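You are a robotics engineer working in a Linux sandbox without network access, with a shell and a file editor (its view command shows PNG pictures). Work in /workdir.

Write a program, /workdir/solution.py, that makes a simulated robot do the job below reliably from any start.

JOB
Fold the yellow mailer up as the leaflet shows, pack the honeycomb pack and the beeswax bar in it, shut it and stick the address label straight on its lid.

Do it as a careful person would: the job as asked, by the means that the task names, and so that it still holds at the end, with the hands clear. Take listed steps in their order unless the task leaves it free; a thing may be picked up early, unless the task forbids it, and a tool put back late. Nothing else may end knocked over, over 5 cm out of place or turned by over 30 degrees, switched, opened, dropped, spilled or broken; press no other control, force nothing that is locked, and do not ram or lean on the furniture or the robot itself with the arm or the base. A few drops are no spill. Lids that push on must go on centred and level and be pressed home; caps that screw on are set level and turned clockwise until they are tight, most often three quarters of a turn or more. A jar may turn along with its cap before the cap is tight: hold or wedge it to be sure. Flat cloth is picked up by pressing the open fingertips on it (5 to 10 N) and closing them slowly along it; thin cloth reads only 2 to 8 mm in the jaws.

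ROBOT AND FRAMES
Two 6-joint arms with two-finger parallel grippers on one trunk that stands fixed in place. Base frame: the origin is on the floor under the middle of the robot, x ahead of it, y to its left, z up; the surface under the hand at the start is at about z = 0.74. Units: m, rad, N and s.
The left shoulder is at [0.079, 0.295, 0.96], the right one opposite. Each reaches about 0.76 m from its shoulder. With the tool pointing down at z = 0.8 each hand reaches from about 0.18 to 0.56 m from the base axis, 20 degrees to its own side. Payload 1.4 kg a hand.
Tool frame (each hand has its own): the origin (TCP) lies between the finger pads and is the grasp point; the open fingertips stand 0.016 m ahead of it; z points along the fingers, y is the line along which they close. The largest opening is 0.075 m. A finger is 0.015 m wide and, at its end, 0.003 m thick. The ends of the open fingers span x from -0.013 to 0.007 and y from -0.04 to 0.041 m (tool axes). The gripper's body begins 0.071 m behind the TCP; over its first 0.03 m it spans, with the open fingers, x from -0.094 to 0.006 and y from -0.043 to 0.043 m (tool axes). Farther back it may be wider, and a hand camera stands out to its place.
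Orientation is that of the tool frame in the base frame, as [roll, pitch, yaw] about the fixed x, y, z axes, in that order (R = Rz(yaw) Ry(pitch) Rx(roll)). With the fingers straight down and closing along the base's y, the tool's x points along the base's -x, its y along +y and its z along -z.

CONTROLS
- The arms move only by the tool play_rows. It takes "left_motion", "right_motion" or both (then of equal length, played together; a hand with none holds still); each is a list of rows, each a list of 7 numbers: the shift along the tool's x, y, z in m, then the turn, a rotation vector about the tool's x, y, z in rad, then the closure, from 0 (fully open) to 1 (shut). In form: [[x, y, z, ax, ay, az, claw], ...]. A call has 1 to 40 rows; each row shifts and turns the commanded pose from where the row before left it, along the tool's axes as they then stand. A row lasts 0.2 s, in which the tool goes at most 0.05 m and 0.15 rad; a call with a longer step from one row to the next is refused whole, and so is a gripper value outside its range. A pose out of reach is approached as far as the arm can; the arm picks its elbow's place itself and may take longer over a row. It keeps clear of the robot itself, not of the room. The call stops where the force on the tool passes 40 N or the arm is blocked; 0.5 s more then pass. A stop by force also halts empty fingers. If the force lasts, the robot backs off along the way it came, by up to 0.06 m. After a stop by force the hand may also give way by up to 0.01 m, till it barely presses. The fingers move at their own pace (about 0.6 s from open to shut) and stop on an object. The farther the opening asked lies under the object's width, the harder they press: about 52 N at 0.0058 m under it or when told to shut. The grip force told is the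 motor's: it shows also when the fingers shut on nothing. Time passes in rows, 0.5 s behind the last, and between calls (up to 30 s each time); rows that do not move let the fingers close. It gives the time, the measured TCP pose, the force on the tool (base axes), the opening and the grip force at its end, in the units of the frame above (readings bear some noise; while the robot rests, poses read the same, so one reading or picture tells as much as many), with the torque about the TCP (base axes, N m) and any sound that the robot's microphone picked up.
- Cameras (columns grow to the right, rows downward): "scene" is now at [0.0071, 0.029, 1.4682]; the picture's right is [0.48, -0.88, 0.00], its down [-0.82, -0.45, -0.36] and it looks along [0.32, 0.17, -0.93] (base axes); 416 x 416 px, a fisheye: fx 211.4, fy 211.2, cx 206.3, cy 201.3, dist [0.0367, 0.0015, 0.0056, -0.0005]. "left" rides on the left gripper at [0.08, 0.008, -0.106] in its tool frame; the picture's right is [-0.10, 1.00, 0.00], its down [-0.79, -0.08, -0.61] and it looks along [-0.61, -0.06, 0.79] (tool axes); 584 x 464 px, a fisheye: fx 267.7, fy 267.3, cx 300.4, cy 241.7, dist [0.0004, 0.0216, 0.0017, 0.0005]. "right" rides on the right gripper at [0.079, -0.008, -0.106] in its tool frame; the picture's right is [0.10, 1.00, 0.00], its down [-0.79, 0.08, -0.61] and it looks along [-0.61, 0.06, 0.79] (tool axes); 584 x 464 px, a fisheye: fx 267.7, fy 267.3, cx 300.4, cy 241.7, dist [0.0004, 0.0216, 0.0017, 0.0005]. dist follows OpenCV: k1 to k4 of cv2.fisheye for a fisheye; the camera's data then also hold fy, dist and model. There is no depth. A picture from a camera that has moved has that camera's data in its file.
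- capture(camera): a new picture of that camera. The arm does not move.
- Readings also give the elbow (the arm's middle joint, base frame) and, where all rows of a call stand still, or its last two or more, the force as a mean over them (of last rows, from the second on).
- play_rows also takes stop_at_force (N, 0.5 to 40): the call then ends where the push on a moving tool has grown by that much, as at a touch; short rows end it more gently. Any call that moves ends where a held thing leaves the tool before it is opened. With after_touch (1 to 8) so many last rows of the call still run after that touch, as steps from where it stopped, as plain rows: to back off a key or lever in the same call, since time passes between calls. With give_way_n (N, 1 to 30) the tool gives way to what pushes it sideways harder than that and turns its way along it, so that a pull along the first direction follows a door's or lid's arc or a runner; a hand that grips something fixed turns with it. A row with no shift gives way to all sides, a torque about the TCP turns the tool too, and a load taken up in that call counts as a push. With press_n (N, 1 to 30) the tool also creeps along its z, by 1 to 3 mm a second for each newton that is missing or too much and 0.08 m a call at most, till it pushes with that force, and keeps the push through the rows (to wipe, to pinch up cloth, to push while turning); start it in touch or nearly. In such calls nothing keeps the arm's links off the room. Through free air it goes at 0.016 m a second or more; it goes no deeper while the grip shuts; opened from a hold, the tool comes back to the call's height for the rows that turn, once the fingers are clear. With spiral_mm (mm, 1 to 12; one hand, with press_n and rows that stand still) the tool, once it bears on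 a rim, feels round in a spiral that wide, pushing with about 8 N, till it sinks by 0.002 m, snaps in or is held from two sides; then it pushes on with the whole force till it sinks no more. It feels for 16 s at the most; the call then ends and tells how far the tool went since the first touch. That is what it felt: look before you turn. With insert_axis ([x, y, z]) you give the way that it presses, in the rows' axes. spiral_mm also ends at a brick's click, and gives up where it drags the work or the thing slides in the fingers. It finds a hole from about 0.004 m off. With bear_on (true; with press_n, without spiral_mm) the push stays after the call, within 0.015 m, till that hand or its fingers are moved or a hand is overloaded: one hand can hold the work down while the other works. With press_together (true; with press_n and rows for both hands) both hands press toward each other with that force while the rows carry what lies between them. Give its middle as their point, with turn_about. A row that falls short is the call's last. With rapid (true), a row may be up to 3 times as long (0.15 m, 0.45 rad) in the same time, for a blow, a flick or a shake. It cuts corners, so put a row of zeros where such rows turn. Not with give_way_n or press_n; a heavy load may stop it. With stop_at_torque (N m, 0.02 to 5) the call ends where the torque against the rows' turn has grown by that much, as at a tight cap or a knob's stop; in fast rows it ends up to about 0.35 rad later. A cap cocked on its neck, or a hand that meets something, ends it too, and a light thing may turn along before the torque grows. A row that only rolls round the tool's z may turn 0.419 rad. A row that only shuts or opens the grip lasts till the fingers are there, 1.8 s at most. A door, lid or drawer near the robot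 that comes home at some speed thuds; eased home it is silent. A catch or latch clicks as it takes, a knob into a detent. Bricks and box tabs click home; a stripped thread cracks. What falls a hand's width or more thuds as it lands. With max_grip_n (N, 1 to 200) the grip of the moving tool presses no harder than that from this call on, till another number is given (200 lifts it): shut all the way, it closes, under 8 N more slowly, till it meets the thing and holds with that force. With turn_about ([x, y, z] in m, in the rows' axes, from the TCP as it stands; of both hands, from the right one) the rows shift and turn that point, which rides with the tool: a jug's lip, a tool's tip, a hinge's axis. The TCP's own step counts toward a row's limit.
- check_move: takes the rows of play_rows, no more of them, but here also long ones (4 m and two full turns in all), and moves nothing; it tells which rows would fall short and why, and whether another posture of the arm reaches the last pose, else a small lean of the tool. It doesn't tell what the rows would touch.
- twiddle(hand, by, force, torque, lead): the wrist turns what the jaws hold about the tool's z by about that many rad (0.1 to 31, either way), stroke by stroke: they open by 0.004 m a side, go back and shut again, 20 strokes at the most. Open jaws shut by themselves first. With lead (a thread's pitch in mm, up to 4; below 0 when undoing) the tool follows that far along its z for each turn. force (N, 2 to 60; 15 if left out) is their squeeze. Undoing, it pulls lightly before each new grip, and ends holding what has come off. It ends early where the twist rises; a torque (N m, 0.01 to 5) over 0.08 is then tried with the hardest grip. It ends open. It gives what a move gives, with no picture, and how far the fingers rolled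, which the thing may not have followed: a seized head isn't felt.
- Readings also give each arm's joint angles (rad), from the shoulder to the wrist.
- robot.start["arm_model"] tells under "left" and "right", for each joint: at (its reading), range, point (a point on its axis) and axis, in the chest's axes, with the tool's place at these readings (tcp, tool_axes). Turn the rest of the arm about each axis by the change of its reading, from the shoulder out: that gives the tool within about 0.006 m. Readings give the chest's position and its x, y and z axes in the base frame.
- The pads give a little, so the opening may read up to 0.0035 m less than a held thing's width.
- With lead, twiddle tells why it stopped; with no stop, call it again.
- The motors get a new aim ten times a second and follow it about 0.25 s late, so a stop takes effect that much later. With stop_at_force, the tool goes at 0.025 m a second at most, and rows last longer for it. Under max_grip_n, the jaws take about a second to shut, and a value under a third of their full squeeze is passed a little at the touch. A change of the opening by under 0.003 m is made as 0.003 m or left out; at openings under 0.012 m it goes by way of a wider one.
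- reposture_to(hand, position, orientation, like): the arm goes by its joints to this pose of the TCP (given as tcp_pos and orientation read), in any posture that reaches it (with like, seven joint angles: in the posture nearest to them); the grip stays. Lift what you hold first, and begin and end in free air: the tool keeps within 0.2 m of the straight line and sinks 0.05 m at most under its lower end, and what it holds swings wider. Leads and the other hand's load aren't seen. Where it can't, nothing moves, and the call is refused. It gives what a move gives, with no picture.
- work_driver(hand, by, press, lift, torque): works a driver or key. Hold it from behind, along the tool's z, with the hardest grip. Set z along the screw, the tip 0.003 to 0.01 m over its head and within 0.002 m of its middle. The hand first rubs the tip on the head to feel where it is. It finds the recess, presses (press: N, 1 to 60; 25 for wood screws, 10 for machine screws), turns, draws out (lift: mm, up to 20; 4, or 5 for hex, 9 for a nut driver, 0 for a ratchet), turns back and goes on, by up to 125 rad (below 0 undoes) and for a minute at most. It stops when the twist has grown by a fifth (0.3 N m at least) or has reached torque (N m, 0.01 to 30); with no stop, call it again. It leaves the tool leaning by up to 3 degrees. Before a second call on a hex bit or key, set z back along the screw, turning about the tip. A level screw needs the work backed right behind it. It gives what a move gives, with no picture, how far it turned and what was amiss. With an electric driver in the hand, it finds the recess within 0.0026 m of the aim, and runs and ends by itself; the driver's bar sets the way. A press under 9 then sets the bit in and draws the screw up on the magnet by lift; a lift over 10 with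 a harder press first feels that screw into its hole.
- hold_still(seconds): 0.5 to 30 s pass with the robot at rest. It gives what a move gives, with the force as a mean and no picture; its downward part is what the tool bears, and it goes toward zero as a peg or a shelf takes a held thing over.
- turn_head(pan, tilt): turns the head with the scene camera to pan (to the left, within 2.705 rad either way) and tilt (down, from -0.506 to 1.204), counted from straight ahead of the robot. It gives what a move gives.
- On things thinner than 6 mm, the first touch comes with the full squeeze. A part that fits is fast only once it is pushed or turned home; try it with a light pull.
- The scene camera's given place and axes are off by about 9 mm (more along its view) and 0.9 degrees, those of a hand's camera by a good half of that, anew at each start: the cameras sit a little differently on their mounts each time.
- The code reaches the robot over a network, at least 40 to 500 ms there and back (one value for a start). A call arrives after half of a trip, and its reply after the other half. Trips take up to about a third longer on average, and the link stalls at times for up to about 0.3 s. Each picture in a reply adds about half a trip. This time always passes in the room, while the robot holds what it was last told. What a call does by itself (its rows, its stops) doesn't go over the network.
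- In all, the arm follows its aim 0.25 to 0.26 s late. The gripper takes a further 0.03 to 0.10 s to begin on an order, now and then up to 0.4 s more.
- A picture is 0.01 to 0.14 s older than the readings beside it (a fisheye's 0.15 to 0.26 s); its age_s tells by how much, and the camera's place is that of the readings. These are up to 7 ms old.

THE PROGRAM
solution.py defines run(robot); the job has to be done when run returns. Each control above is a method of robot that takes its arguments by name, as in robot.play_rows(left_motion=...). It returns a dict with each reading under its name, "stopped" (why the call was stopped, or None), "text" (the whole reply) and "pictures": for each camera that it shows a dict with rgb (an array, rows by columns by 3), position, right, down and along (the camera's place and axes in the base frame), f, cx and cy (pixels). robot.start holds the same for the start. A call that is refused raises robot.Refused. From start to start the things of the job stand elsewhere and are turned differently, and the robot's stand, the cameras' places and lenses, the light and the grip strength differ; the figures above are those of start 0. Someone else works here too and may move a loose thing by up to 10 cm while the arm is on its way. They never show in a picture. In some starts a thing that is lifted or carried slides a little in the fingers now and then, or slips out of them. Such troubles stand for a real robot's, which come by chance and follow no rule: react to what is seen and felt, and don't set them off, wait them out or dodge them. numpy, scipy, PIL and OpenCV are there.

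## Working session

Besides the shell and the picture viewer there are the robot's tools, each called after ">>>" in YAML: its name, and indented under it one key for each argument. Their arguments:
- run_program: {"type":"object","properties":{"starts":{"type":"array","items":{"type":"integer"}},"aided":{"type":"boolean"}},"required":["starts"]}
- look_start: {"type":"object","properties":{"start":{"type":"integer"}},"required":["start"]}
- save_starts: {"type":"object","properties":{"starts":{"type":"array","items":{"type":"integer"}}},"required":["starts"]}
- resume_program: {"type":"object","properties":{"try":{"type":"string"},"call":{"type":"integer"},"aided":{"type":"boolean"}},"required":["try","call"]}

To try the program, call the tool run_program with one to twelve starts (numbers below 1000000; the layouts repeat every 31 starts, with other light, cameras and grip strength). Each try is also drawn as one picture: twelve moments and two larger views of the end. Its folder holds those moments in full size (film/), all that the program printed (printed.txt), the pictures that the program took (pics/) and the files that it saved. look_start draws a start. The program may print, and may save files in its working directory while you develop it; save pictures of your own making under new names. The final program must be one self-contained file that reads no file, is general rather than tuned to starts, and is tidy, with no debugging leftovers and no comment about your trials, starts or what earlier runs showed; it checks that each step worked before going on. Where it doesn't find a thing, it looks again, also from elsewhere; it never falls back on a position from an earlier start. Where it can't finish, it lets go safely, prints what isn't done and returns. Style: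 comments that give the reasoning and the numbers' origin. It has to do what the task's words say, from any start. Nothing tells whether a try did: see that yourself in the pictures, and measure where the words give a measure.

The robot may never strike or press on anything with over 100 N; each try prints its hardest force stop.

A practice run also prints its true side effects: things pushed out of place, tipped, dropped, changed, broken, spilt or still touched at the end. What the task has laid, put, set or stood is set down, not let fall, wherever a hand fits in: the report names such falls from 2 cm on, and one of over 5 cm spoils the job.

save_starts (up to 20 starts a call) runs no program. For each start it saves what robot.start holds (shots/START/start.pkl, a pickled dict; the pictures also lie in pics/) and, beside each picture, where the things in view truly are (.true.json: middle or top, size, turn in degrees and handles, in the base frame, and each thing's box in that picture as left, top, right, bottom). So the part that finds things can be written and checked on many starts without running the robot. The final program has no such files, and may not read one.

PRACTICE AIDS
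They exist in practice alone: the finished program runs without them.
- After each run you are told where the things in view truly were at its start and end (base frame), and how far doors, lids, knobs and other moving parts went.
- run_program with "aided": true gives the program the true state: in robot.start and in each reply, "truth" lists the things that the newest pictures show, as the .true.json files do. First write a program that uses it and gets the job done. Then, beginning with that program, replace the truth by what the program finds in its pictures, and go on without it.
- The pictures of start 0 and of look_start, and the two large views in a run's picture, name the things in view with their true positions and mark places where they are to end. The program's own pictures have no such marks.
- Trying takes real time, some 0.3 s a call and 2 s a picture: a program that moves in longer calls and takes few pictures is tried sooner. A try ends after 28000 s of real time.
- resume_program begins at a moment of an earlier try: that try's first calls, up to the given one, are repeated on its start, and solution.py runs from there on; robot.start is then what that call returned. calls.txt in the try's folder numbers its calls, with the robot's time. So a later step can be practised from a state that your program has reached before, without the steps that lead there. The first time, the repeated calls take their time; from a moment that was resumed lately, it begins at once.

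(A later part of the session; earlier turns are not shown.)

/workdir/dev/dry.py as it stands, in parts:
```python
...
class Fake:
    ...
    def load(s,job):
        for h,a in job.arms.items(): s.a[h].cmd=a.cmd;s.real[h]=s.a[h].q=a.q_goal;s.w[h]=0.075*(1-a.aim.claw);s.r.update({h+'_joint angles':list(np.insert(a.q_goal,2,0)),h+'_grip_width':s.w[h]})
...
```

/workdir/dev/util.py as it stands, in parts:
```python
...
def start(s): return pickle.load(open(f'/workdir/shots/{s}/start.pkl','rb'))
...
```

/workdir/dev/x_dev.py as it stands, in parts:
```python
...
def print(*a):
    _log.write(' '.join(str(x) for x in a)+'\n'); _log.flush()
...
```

```bash
cd /workdir/runs; for s in 5 6 19 23; do echo "-- $s"; awk '/^== /{s=$2} /^hold/{h=$0} / hold /{print s, h, $0}' 050_start$s/log.txt | sed -E 's/\[ +/[/g; s/ +/ /g; s/ \]/]/g; s/w0.0.*//' | cut -c1-170; done; cd ../dev; python3 - <<'E'
import pickle,numpy as np
np.set_printoptions(precision=0,suppress=True)
R=pickle.load(open('/workdir/runs/052_start6/rec.pkl','rb'))['rec']
for i in (8,9,21,22,26,30,2): print(i,R[i]['tag'],np.degrees(R[i]['q']['left']),np.degrees(R[i]['q']['right']))
print(np.degrees(pickle.load(open('/workdir/shots/6/start.pkl','rb'))['arm_model']['left']['range']))
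E
```

```text
-- 5
rbe hold 1.0 [-55. 25. 2.6] [0. 0. -1.] [-1. 0. 0.] 75 hold l:[-54.6 24.7 -1.2] lag[0.4 -0.3 -3.8] F[-1.5 -3.3 17.8] 
cf hold 1.0 [-15. -81. 2.6] [0.3 -0.2 -0.9] [-1. -0.1 -0.2] 91 hold l:[-19.9 -85.4 -1.8] lag[-4.9 -4.4 -4.4] F[-0.3 1.3 18.4] 
front hold 0.99 [40. 22. 2.6] [0.1 0.7 -0.8] [-0.8 -0.4 -0.4] 103 hold r:[45.3 18.8 -2.2] lag[5.3 -3.2 -4.8] F[-0.5 1.9 18.7] 
lfe hold 1.0 [40. 22. 2.6] [-0.1 0.5 -0.8] [-0.8 -0.5 -0.2] 115 hold r:[44.5 23.8 -1.4] lag[4.5 1.8 -4.] F[0.8 -1.9 18.6] 
lbe hold 1.0 [55. 25. 2.6] [0.2 0.3 -0.9] [-0.9 -0.3 -0.2] 128 hold r:[59.9 21.9 -1.1] lag[4.9 -3.1 -3.7] F[1.4 -1.1 19.] 
rfe hold 0.94 [-40. 22. 2.6] [0.1 -0.7 -0.8] [-0.8 0.4 -0.4] 150 hold l:[-42.5 16.6 -3.3] lag[-2.5 -5.4 -5.9] F[1.3 2.5 18.8] 
tuck hold 0.94 [-40. 22. 2.6] [0.1 -0.7 -0.8] [-0.8 0.4 -0.4] 277 hold r:[100.8 -27.4 56.9] lag[6.3 -2.4 -4.1] F[1.7 -0.4 9.4] 
-- 6
rbe hold 1.0 [-55. 25. 2.6] [0. 0. -1.] [-0.9 -0.3 0.] 110 hold l:[-57.6 24.8 -1.7] lag[-2.6 -0.2 -4.3] F[-2.1 -2.8 16.5] 
cf hold 1.0 [-15. -81. 2.6] [0.3 -0.1 -0.9] [-0.9 -0.4 -0.2] 126 hold l:[-22.2 -88.2 -2.2] lag[-7.2 -7.2 -4.8] F[1.3 -0. 17.9] 
front hold 1.0 [40. 22. 2.6] [-0.1 0.5 -0.8] [-0.8 -0.5 -0.2] 138 hold r:[42.4 20.9 -2.1] lag[2.4 -1.1 -4.7] F[0.8 -2.7 19.] 
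lbe hold 1.0 [55. 25. 2.6] [0.2 0.3 -0.9] [-0.9 -0.3 -0.2] 160 hold r:[58.5 23.2 -1.6] lag[3.5 -1.8 -4.2] F[-0.5 1.9 19.7] 
rfe hold 1.0 [-40. 22. 2.6] [0.3 -0.7 -0.6] [-0.8 0.2 -0.6] 190 hold l:[-47.5 13.5 -4.6] lag[-7.5 -8.5 -7.2] F[0.2 2. 16.5] 
-- 19
rbe hold 1.0 [-55. 25. 2.6] [0. 0. -1.] [-1. 0. 0.] 70 hold l:[-55.6 25. -0.5] lag[-0.6 -0. -3.1] F[-1.2 -2.9 20.1] 
cf hold 1.0 [-15. -81. 2.6] [0.3 -0.1 -0.9] [-0.9 -0.4 -0.2] 86 hold l:[-20.6 -85.2 -1.5] lag[-5.6 -4.2 -4.1] F[-1. -0.2 17.4] 
front hold 1.0 [40. 22. 2.6] [0.1 0.7 -0.8] [-0.8 -0.4 -0.4] 98 hold r:[45.1 17.9 -2.5] lag[5.1 -4.1 -5.1] F[0.6 -1.7 18.9] 
rfe hold 0.98 [-40. 22. 2.6] [0.1 -0.7 -0.8] [-0.8 0.4 -0.4] 139 hold l:[-46.3 17.8 -2.7] lag[-6.3 -4.2 -5.3] F[-0.1 1.2 19.2] 
-- 23
rbe hold 1.0 [-55. 25. 2.6] [0. 0. -1.] [-0.9 -0.3 0.] 56 hold l:[-57.5 24.9 -0.9] lag[-2.5 -0.1 -3.5] F[-1.2 -1.9 18.9] 
cf hold 1.0 [-15. -81. 2.6] [0.3 -0.1 -0.9] [-0.9 -0.4 -0.2] 72 hold l:[-22.9 -87.8 -2.5] lag[-7.9 -6.8 -5.1] F[0.2 1.1 18.2] 
front hold 1.0 [40. 22. 2.6] [-0.1 0.5 -0.8] [-0.8 -0.5 -0.2] 84 hold r:[43. 20.9 -2.4] lag[3. -1.1 -5.] F[-0.8 2.7 19.2] 
lbe hold 1.0 [55. 25. 2.6] [0.2 0.3 -0.9] [-0.9 -0.3 -0.2] 106 hold r:[58.8 22. -1.7] lag[3.8 -3. -4.3] F[0.6 -1.8 19.1] 
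rfe hold 0.93 [-40. 22. 2.6] [0.1 -0.7 -0.8] [-0.8 0.4 -0.4] 128 hold l:[-44.5 18.2 -2.4] lag[-4.5 -3.8 -5.] F[-1.1 1.6 20.6] 
8 rfe [ 27.  38. 116. -21.  58.  13.] [ -5.  13. 105.  61.  94.  -8.]
9 rfe [ 27.  42. 117. -23.  59.  13.] [ -5.  13. 105.  61.  94.  -8.]
21 rc [ 27.  42. 117. -23.  58.  13.] [  6.  43. 100.  35.  84.   2.]
22 rc [ 28.  42. 117. -24.  56.  14.] [  8.  43. 100.  34.  79.   5.]
26 rc [ 28.  43. 117. -24.  55.  14.] [  8.  43. 100.  34.  76.   6.]
30 rc [ 28.  43. 117. -24.  55.  14.] [  8.  43. 100.  33.  70.   8.]
2 lc [ 14.  41. 101.  30.  78.  17.] [26. 45. 95. 20. 79.  7.]
[[-148.  173.]
 [ -88.  118.]
 [   0.    0.]
 [   2.  175.]
 [ -88.   88.]
 [   2.  178.]
 [-118.  118.]]
```

```bash
cd /workdir; wc -l dev/*.py; ls runs | tail -20; cat dev/mk.py; cat dev/lg.sh; cat dev/last.sh
```

```text
    31 dev/base0.py
    49 dev/cal0.py
    13 dev/cal1.py
    40 dev/dry.py
    16 dev/e.py
    79 dev/e_label_exp.py
    18 dev/e_main.py
    79 dev/e_stages.py
    32 dev/e_survey.py
    72 dev/fit0.py
    17 dev/kfit.py
    15 dev/kfit2.py
    13 dev/lib.py
    12 dev/mk.py
   112 dev/p_box.py
   315 dev/p_core.py
   840 dev/p_ops.py
    97 dev/p_plan.py
   231 dev/p_see.py
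    40 dev/t_cal.py
    14 dev/t_edge.py
    23 dev/t_plan.py
    25 dev/t_reach.py
    17 dev/t_station.py
    45 dev/util.py
    89 dev/view.py
   121 dev/x_dev.py
  2455 total
038_start23
039_start23
040_start23
041_start23
042_start23
043_start23
044_start23
045_start23
046_start23
047_start23
048_start23
049_start14
049_start3
049_start8
050_start19
050_start23
050_start5
050_start6
051_start5
052_start6
"""mk.py FROM TO [RUN:START:FROM:TO ...] : dev solution; fresh starts run stages FROM..TO, resumed tries run their own"""
import sys,re,glob,base64,pickle,os
os.chdir('/workdir/dev')
src=''.join(open(f).read() for f in('p_core.py','p_box.py','p_see.py','p_plan.py','p_ops.py','x_dev.py','e.py'))
names=re.findall(r"\('(\w+)',",src[src.rindex('return [('):])
span=lambda a,b:names[names.index(a):names.index(b)+1]
S={}
for arg in sys.argv[3:]:
    r,s,a,b=arg.split(':');d=f'/workdir/runs/{int(r):03d}_start{s}';raw=open(f'{d}/state_{a}.pkl','rb').read()
    t=float(re.search(rf'^== {a} (\S+)',open(d+'/log.txt').read(),re.M)[1]);S[t]=(span(a,b),base64.b64encode(raw).decode())
    print('resume',os.path.basename(d),'call',pickle.loads(raw)['calls'],'time',t)
open('../solution.py','w').write(src+f'\nRUN={span(*sys.argv[1:3])}\nSTATE={S!r}\n')
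# compact log of a run: lg.sh RUN:START [from-stage [to-stage]] 
d=$(ls -d /workdir/runs/$(printf %03d ${1%%:*})_start${1##*:})
awk -v a="${2:-init}" -v b="${3:-zzz}" '/^== /{if(p&&s==b)exit; s=$2; if(s==a)p=1} p' $d/log.txt | grep -v "${X:-^pitch\|^hold\| let \|located$}" | sed -E 's/([0-9])\.[0-9]? /\1 /g; s/([0-9])\.[0-9]?\]/\1]/g; s/\[ +/[/g; s/ +/ /g; s/ \]/]/g; s/ w0 g3[0-9]//g; s/np.float64//g' | cut -c1-${W:-190}
ls -d /workdir/runs/*|sort -V|tail -${1:-1}
```

```bash
cd /workdir/dev; cat p_core.py
```

```text
import itertools
import re
import time

import cv2
import numpy as np
from scipy.spatial import ConvexHull, cKDTree
from scipy.spatial.transform import Rotation
from scipy.stats import qmc

HANDS = ("left", "right")
TABLE = 0.74
UP = np.array([0.0, 0.0, 1.0])


def unit(v):
    v = np.asarray(v, float)
    return v / np.linalg.norm(v)


def rot(v):
    """Rotation matrix of a rotation vector (Rodrigues)."""
    return cv2.Rodrigues(np.asarray(v, float))[0]


def rotvec(R):
    return Rotation.from_matrix(R).as_rotvec()


def rx(deg):
    return rot([np.radians(deg), 0, 0])


def ry(deg):
    return rot([0, np.radians(deg), 0])


def rz(deg):
    return rot([0, 0, np.radians(deg)])


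def cross(a, b):
    return np.array([a[1] * b[2] - a[2] * b[1], a[2] * b[0] - a[0] * b[2], a[0] * b[1] - a[1] * b[0]])


DOWN = np.diag([-1.0, 1.0, -1.0])
TIP = np.array([0.0, 0.0, 0.016])
JOINTS = [0, 1, 3, 4, 5, 6]
STIFFNESS = np.array([250, 300, 250, 12, 12, 9.0])


def skin(corners, spacing):
    """Points all over the convex hull of some corners, about spacing apart."""
    corners, points = np.array(corners, float), []
    for a, b, c in corners[ConvexHull(corners).simplices]:
        n = int(max(np.linalg.norm(b - a), np.linalg.norm(c - a), np.linalg.norm(c - b)) / spacing) + 1
        points += [a + (b - a) * i / n + (c - a) * j / n for i in range(n + 1) for j in range(n + 1 - i)]
    points = np.array(points)
    return points[np.unique(np.round(points / spacing), axis=0, return_index=True)[1]]


def block(xs, ys, zs):
    return np.array([[x, y, z] for x in xs for y in ys for z in zs], float)


def tube(a, b, radius, rings):
    u = unit(cross(b - a, [0.3, 0.5, 0.8]))
    v = cross(unit(b - a), u)
    turn = np.arange(10)[:, None] * np.pi / 5
    return (np.linspace(a, b, rings)[:, None] + radius * (np.cos(turn) * u + np.sin(turn) * v)).reshape(-1, 3)


# The hand's shape in tool axes. A finger is a triangular blade: straight on the camera's side, sloping by 45 degrees on
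# the other, 3 mm thick at its end. Behind it come the gripper's body, its motor and the camera on a stalk.
BLADE = np.r_[skin(np.r_[block((6, -6), (0, 3), (16,)), block((6,), (0, 22), (-55,)), block((-60,), (0, 24), (-35, -55))], 6),
              skin(np.r_[block((6,), (0, 22), (-55, -71)), block((-60,), (0, 24), (-35,)), block((-100,), (0, 28), (-45, -71))], 10)] / 1000
PALM = np.r_[skin(block((-94, 6), (-43, 43), (-101, -71)), 12), tube(np.array([-44, 0, -101]), np.array([-44, 0, -200]), 33, 7),
             tube(np.array([-10, 0, -100]), np.array([80, 0, -122]), 12, 8), skin(block((68, 98), (-22, 22), (-136, -104)), 10)] / 1000


class Arm:
    """One arm's kinematics, as read and as it truly stands."""

    load = np.zeros((0, 3))

    def __init__(self, name, start):
        m = start["arm_model"][name]
        self.name = name
        chest = np.array(start["chest position"])
        self.at = np.array(m["at"])[JOINTS]
        self.range = np.array(m["range"])[JOINTS]
        self.point = np.array(m["point"])[JOINTS] + chest
        self.axis = np.array([unit(m["axis"][j]) for j in JOINTS])
        self.tcp = np.array(m["tcp"]) + chest
        self.tool = Rotation.from_matrix(np.array(m["tool_axes"]).T).as_matrix()
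        # errors: 6 joint offsets, foot turn and shift, camera mount turn and shift
        self.err = np.zeros(18)
        self.aim = None
        self.miss = 0.0
        self.read(start)
        self.sync()
        self.q_home = self.q

    def read(self, reply):
        n = self.name
        self.q = np.array(reply[n + "_joint angles"])[JOINTS]
        self.p = np.array(reply[n + "_tcp_pos"])
        self.R = Rotation.from_euler("xyz", reply[n + "_orientation"]).as_matrix()
        self.force = np.array(reply.get(n + "_mean force", reply[n + "_wrist_force"]))
        self.width = reply[n + "_grip_width"]

    def sync(self):
        self.cmd = (self.p, self.R)
        self.aim = Aim(*self.pose(), self.aim.claw if self.aim else 0.0)
        self.q_goal = self.q

    def chain(self, q):
        R, t = np.eye(3), np.zeros(3)
        axes, points = [], []
        for j in range(6):
            a, p = R @ self.axis[j], R @ self.point[j] + t
            axes.append(a)
            points.append(p)
            Q = rot(a * (q[j] - self.at[j]))
            R, t = Q @ R, Q @ (t - p) + p
        return R @ self.tcp + t, R @ self.tool, np.array(axes), np.array(points)

    def true_chain(self, q, err=None):
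        err = self.err if err is None else err
        p, R, axes, points = self.chain(q + err[:6])
        F, foot = rot(err[6:9]), self.point[0]
        return F @ (p - foot) + foot + err[9:12], F @ R, axes @ F.T, (points - foot) @ F.T + foot + err[9:12]

    def exact_q(self):
        """Joint angles refined by the pose reading, which has more digits."""
        p, R, axes, points = self.chain(self.q)
        J = np.vstack([np.cross(axes, p - points).T, axes.T * 0.1])
        e = np.r_[self.p - p, rotvec(self.R @ R.T) * 0.1]
        return self.q + np.linalg.solve(J.T @ J + 1e-4 * np.eye(6), J.T @ e)

    def pose(self):
        """True place of the shut fingertips and the tool's axes."""
        p, R = self.true_chain(self.exact_q())[:2]
        return p + R @ TIP, R

    def solve(self, tip, R, q):
        """Joint angles for a true pose, and how far they miss it."""
        p = tip - R @ TIP
        for _ in range(40):
            pq, Rq, axes, points = self.true_chain(q)
            e = np.r_[p - pq, rotvec(R @ Rq.T) * 0.2]
            miss = np.linalg.norm(e)
            if miss < 2e-5:
                break
            J = np.vstack([np.cross(axes, pq - points).T, axes.T * 0.2])
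            step = np.linalg.solve(J.T @ J + 1e-5 * np.eye(6), J.T @ e)
            step *= min(1.0, 0.4 / np.abs(step).max())
            new = np.clip(q + step, self.range[:, 0] + 0.01, self.range[:, 1] - 0.01)
            if np.abs(new - q).max() < 1e-5:
                break
            q = new
        return q, miss

    def posture(self, aim):
        """The joint angles for an aim; None unless there is room to spare at the joints and the elbow is not yet straight."""
        # the fourth joint lies about 0.25 m behind the fingertips, which rules most poses out at once
        if np.linalg.norm(aim.tip() + aim.R @ [-0.044, 0, -0.256] - self.point[1]) > 0.55:
            return None
        q, miss = self.solve(aim.tip(), aim.R, self.q_home)
        points = self.chain(q)[3]
        spare = np.minimum(q - self.range[:, 0], self.range[:, 1] - q).min()
        return q if miss < 1e-3 and spare > 0.08 and np.linalg.norm(points[3] - points[1]) < 0.497 else None

    def aim_at(self, q, claw):
        p, R = self.true_chain(q)[:2]
        return Aim(p + R @ TIP, R, claw)

    def shape(self, q, claw):
        """Points on the hand, the wrist and the forearm."""
        p, R, axes, at = self.true_chain(q)
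        finger = BLADE + [0, 0.0375 * (1 - claw), 0]
        return np.r_[np.r_[finger, finger * [1, -1, 1], PALM, self.load] @ R.T + p, tube(at[3] - 0.038 * axes[3], at[3] + 0.038 * axes[3], 0.033, 5),
                     tube(at[4] - 0.07 * axes[4], at[4] + 0.02 * axes[4], 0.03, 6), tube(at[3], at[2] + 0.04 * UP, 0.03, 14)]

    def sweep(self, aims):
        return np.vstack([self.shape(self.solve(aim.tip(), aim.R, self.q_home)[0], aim.claw) for aim in aims])

    def row(self, aim):
        """The row that takes the commanded pose to an aim."""
        self.q_goal, miss = self.solve(aim.tip(), aim.R, self.q_goal)
        self.miss = max(self.miss, miss)
        axes, points = self.true_chain(self.q_goal)[2:]
        p, R = self.chain(self.q_goal + (np.cross(axes, aim.p - points) @ aim.push + axes @ aim.twist) / STIFFNESS)[:2]
        p0, R0 = self.cmd
        shift, turn = R0.T @ (p - p0), rotvec(R0.T @ R)
        # a row that would be too long is cut to the limit; the next one makes up for it
        part = 1 / max(1, np.linalg.norm(shift) / 0.0495, np.linalg.norm(turn) / 0.149)
        self.cmd, self.aim = (p0 + R0 @ shift * part, R0 @ rot(turn * part)), aim
        return [float(v) for v in np.r_[shift * part, turn * part, aim.claw]]

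    def where(self):
        """True place of the tool point that the last aim was about."""
        tip, R = self.pose()
        return tip + R @ (self.aim.at - TIP)


class Aim:
    """Where a point of the tool (at) is to be, the tool's axes, the closure and the force it is to exert."""

    twist = np.zeros(3)

    def __init__(self, p, R, claw, at=TIP, push=(0, 0, 0), twist=(0, 0, 0)):
        self.p, self.R, self.claw = np.asarray(p, float), R, float(claw)
        self.at, self.push, self.twist = np.asarray(at, float), np.asarray(push, float), np.asarray(twist, float)

    def tip(self):
        return self.p + self.R @ (TIP - self.at)

    def but(self, shift=0.0, **changes):
        values = dict(p=self.p + shift, R=self.R, claw=self.claw, at=self.at, push=self.push, twist=self.twist)
        return Aim(**{**values, **changes})

    def turned(self, point, Q):
        return self.but(p=point + Q @ (self.p - point), R=Q @ self.R)

    def toward(self, other, t):
        p = self.p + self.R @ (other.at - self.at)
        R = self.R @ rot(rotvec(self.R.T @ other.R) * t)
        return Aim(p + (other.p - p) * t, R, other.claw, other.at, self.push + (other.push - self.push) * t,
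                   self.twist + (other.twist - self.twist) * t)


class Rig:
    def __init__(self, robot):
        self.robot = robot
        self.reply = robot.start
        self.arms = {h: Arm(h, robot.start) for h in HANDS}

    def note(self, reply):
        self.reply = reply
        for arm in self.arms.values():
            arm.read(reply)
        return reply

    def anchor(self, hand):
        """Rows are relative; an absolute order to stay put tells what the commanded pose is."""
        arm = self.arms[hand]
        p, R = arm.p, arm.R
        try:
            self.note(self.robot.reposture_to(hand=hand, position=p.tolist(), like=list(self.reply[hand + "_joint angles"]),
                                              orientation=Rotation.from_matrix(R).as_euler("xyz").tolist()))
        except self.robot.Refused:
            pass
        arm.sync()
        arm.cmd = (p, R)

    def move(self, paths, step=0.035, turn=0.12, rest=0, tries=3, **options):
        """paths: {hand: [Aim, ...]}, equally long, with straight lines between. Tells whether all was played."""
        steps = {hand: [] for hand in paths}
        for goals in zip(*paths.values()):
            starts = [(steps[hand] or [self.arms[hand].aim])[-1] for hand in paths]
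            n = max(max(1, np.linalg.norm(b.tip() - a.tip()) / step, np.linalg.norm(rotvec(a.R.T @ b.R)) / turn, np.linalg.norm(b.push - a.push) / 3)
                    for a, b in zip(starts, goals))
            for hand, a, b in zip(paths, starts, goals):
                steps[hand] += [a.toward(b, t) for t in np.linspace(0, 1, int(np.ceil(n - 1e-6)) + 1)[1:]]
        steps = {hand: aims + aims[-1:] * rest for hand, aims in steps.items()}
        count = len(steps[hand])
        for first in range(0, count, 40):
            rows = {hand + "_motion": [self.arms[hand].row(aim) for aim in aims[first:first + 40]] for hand, aims in steps.items()}
            for hand in paths:
                a = self.arms[hand]
                if a.miss > 0.002: print("out of reach", a.name, np.round(a.aim.p * 1000), round(a.miss, 4), np.degrees(a.q_goal))
                a.miss = 0.0
            reply = self.note(self.robot.play_rows(**rows, **options))
            if reply["stopped"] or "out of reach" in reply["text"]:
                print("stopped:", reply["stopped"], [l for l in reply["text"].split("\n") if "out of reach" in l])
                # a stop voids the commands of both arms, so a hand that was holding has to bear on again
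                resting = {hand: [arm.aim] for hand, arm in self.arms.items() if hand not in paths}
                for hand in HANDS:
                    self.anchor(hand)
                if resting and tries:
                    self.move(resting, tries=0)
                # card that springs off a finger counts as a thing lost; only a blocked moving hand is a reason to give up
                row = re.search(r"row (\d+) \((\w+) hand", reply["stopped"] or "")
                if not tries or not row or (row[2] in paths and "left the tool" not in reply["stopped"]):
                    return False
                left = {hand: aims[first + int(row[1]) - 1:] for hand, aims in steps.items()}
                return self.move(left, step, turn, 0, tries - 1, **options)
        return True

    def go(self, hand, *path, **options):
        return self.move({hand: path}, **options)

    def wait(self, seconds):
        self.note(self.robot.hold_still(seconds=seconds))


def tool(jaws, camera, lean=0.0, pitch=0.0):
    """Tool axes: fingers down, closing along jaws, the camera on the given side; the tips are then swung
    away from the camera by pitch and toward jaws by lean (degrees)."""
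    x = cross(UP, jaws)
    x = unit(x) * np.sign(x @ camera)
    R = np.c_[x, cross(-UP, x), -UP]
    return rot(cross(-UP, unit(jaws)) * np.radians(lean)) @ rot(cross(UP, x) * np.radians(pitch)) @ R


def fingertip(R, toward, opening):
    """The tool point at the gripping face's end, on the finger that lies toward this direction. It is the corner
    on the camera's side, which is lowest when the tips swing away from the camera."""
    return TIP + [0.006, np.sign(R[:, 1] @ toward) * opening / 2000, 0]


def claw(opening):
    """The closure for an opening in mm."""
    return 1 - opening / 75
```

```bash
cd /workdir/dev; cat p_box.py
```

```text
# The blank as it lies flat, in mm: x to its right, y toward the lid, origin in the middle of the floor.
# Each panel: its parent, a point of its crease, the way it points from there, and its outline.
CARD = 2.6
PANELS = {
    "floor": (None, (0, 0), (0, 1), [(-98, -59), (98, -59), (98, 59), (-98, 59)]),
    "front": ("floor", (0, -59), (0, -1), [(-94.7, -59), (-94.7, -116.5), (94.7, -116.5), (94.7, -59)]),
    "back": ("floor", (0, 59), (0, 1), [(94.7, 59), (94.7, 117), (-94.7, 117), (-94.7, 59)]),
    "lid": ("back", (0, 117), (0, 1), [(87, 117), (87, 231.7), (-87, 231.7), (-87, 117)]),
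    "tuck": ("lid", (0, 231.7), (0, 1), [(82.5, 231.7), (82.5, 262), (80, 274), (74, 281), (64, 284), (-64, 284),
                                         (-74, 281), (-80, 274), (-82.5, 262), (-82.5, 231.7)]),
}
SIDE_PANELS = {
    "front ear": ("front", (94.7, -88), [(94.7, -114.8), (123, -113.2), (148.5, -100), (148.5, -62), (94.7, -62)]),
    "back ear": ("back", (94.7, 88), [(94.7, 62), (148.5, 62), (148.5, 100), (123, 113.2), (94.7, 114.8)]),
    "wing": ("lid", (87, 188), [(87, 119.5), (100, 123.5), (110, 131), (122, 146), (135.5, 168), (135.5, 209), (87, 225.5)]),
    "outer": ("floor", (98, 0), [(98, -60.5), (156, -60.5), (156, 60.5), (98, 60.5)]),
    "top": ("outer", (156, 0), [(156, -56.5), (163, -56.3), (163, 56.3), (156, 56.5)]),
    "inner": ("top", (163, 0), [(163, -56.3), (218, -53.5), (218, 53.5), (163, 56.3)]),
}
SIGN = {"left": -1, "right": 1}
for _side, _s in SIGN.items():
    for _name, (_parent, _at, _outline) in SIDE_PANELS.items():
        PANELS[f"{_side} {_name}"] = (f"{_side} {_parent}" if _parent in SIDE_PANELS else _parent, (_s * _at[0], _at[1]), (_s, 0),
                                      [(_s * x, y) for x, y in _outline[::_s]])
SLABS = [(name, np.array([(x, y, z) for x, y in outline for z in (-CARD / 2, CARD / 2)])) for name, (*_, outline) in PANELS.items()]
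SLABS += [(side + " inner", block((s * 218, s * 220.5), (t * 21, t * 41), (-CARD / 2, CARD / 2))) for side, s in SIGN.items() for t in (-1, 1)]
FACES = {name: skin([(x, y, z) for x, y in panel[3] for z in (-0.1, 0.1)], 5) for name, panel in PANELS.items()}


class Box:
    """Where the mailer is and how far each crease is folded (degrees)."""

    def __init__(self, x, y, yaw, angles=None):
        self.x, self.y, self.yaw = x, y, yaw
        self.angles = dict.fromkeys(PANELS, 0.0) if angles is None else dict(angles)

    @property
    def R(self):
        return rz(self.yaw)

    def p(self, x, y, z):
        """A place given in the mailer's axes (mm over the table), in the base frame."""
        return np.array([self.x, self.y, TABLE]) + self.R @ np.array([x, y, z], float) / 1000

    def local(self, p):
        return self.R.T @ (p - [self.x, self.y, TABLE]) * 1000

    def frames(self, angles=None):
        """For each panel the turn and shift that take the flat card's middle plane to the mailer's axes."""
        angles = {**self.angles, **(angles or {})}
        frames = {"floor": (np.eye(3), np.array([0, 0, CARD / 2]))}
        for name, (parent, at, out, _) in PANELS.items():
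            if parent:
                R, t = frames[parent]
                Q, at = rot(np.array([out[1], -out[0], 0]) * np.radians(angles[name])), np.array([*at, 0])
                frames[name] = (R @ Q, t + R @ (at - Q @ at))
        return frames

    def on(self, name, point, angles=None):
        """A point of a panel (as given on the flat blank) and the panel's axes, in the base frame."""
        R, t = self.frames(angles)[name]
        return self.p(*(R @ np.array(point, float) + t)), self.R @ R

    def at(self, x, y, yaw, **angles):
        return Box(x, y, yaw, {**self.angles, **angles})

    def bodies(self):
        """The corners of each convex part, in the base frame."""
        frames, R, middle = self.frames(), self.R, self.p(0, 0, 0)
        return [(corners @ frames[name][0].T + frames[name][1]) @ R.T / 1000 + middle for name, corners in SLABS]

    def standing(self, angles=None, but=()):
        """Points on all the card that stands clear of the table."""
        points = np.vstack([FACES[name] @ R.T + t for name, (R, t) in self.frames(angles).items() if name not in but])
        return points[points[:, 2] > 12] @ self.R.T / 1000 + self.p(0, 0, 0)

    def spots(self):
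        """Places (mailer's axes) where a fingertip can press: on card that lies flat, away from edges and from what stands."""
        frames = self.frames()
        flat = np.zeros((420, 460), np.uint8)
        for name, (*_, outline) in PANELS.items():
            if frames[name][0][2, 2] > 0.99:
                cv2.fillPoly(flat, [np.int32(outline) + [230, 125]], 1)
        inside = cv2.distanceTransform(flat, cv2.DIST_L2, 5)
        spots = np.array([(x, y, CARD) for x in range(-210, 211, 15) for y in range(-105, 280, 15) if inside[y + 125, x + 230] > 22])
        standing = self.standing()
        if len(standing):
            tree = cKDTree((standing - self.p(0, 0, 0)) @ self.R[:, :2] * 1000)
            spots = spots[tree.query(spots[:, :2])[0] > 70]
        return spots


class Thing:
    """A block that stands on the table: its middle, the way its length points, and its size in mm."""

    def __init__(self, x, y, yaw, size, base=TABLE):
        self.x, self.y, self.yaw, self.size, self.base = x, y, yaw, size, base

    def p(self, x, y, z):
        return np.array([self.x, self.y, self.base]) + rz(self.yaw) @ np.array([x, y, z], float) / 1000

    def at(self, x, y, yaw):
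        return Thing(x, y, yaw, self.size, self.base)

    def bodies(self):
        length, width, height = self.size
        return [block((-length / 2, length / 2), (-width / 2, width / 2), (0, height)) @ rz(self.yaw).T / 1000 + self.p(0, 0, 0)]

    def points(self):
        return skin(self.bodies()[0], 0.006)
```

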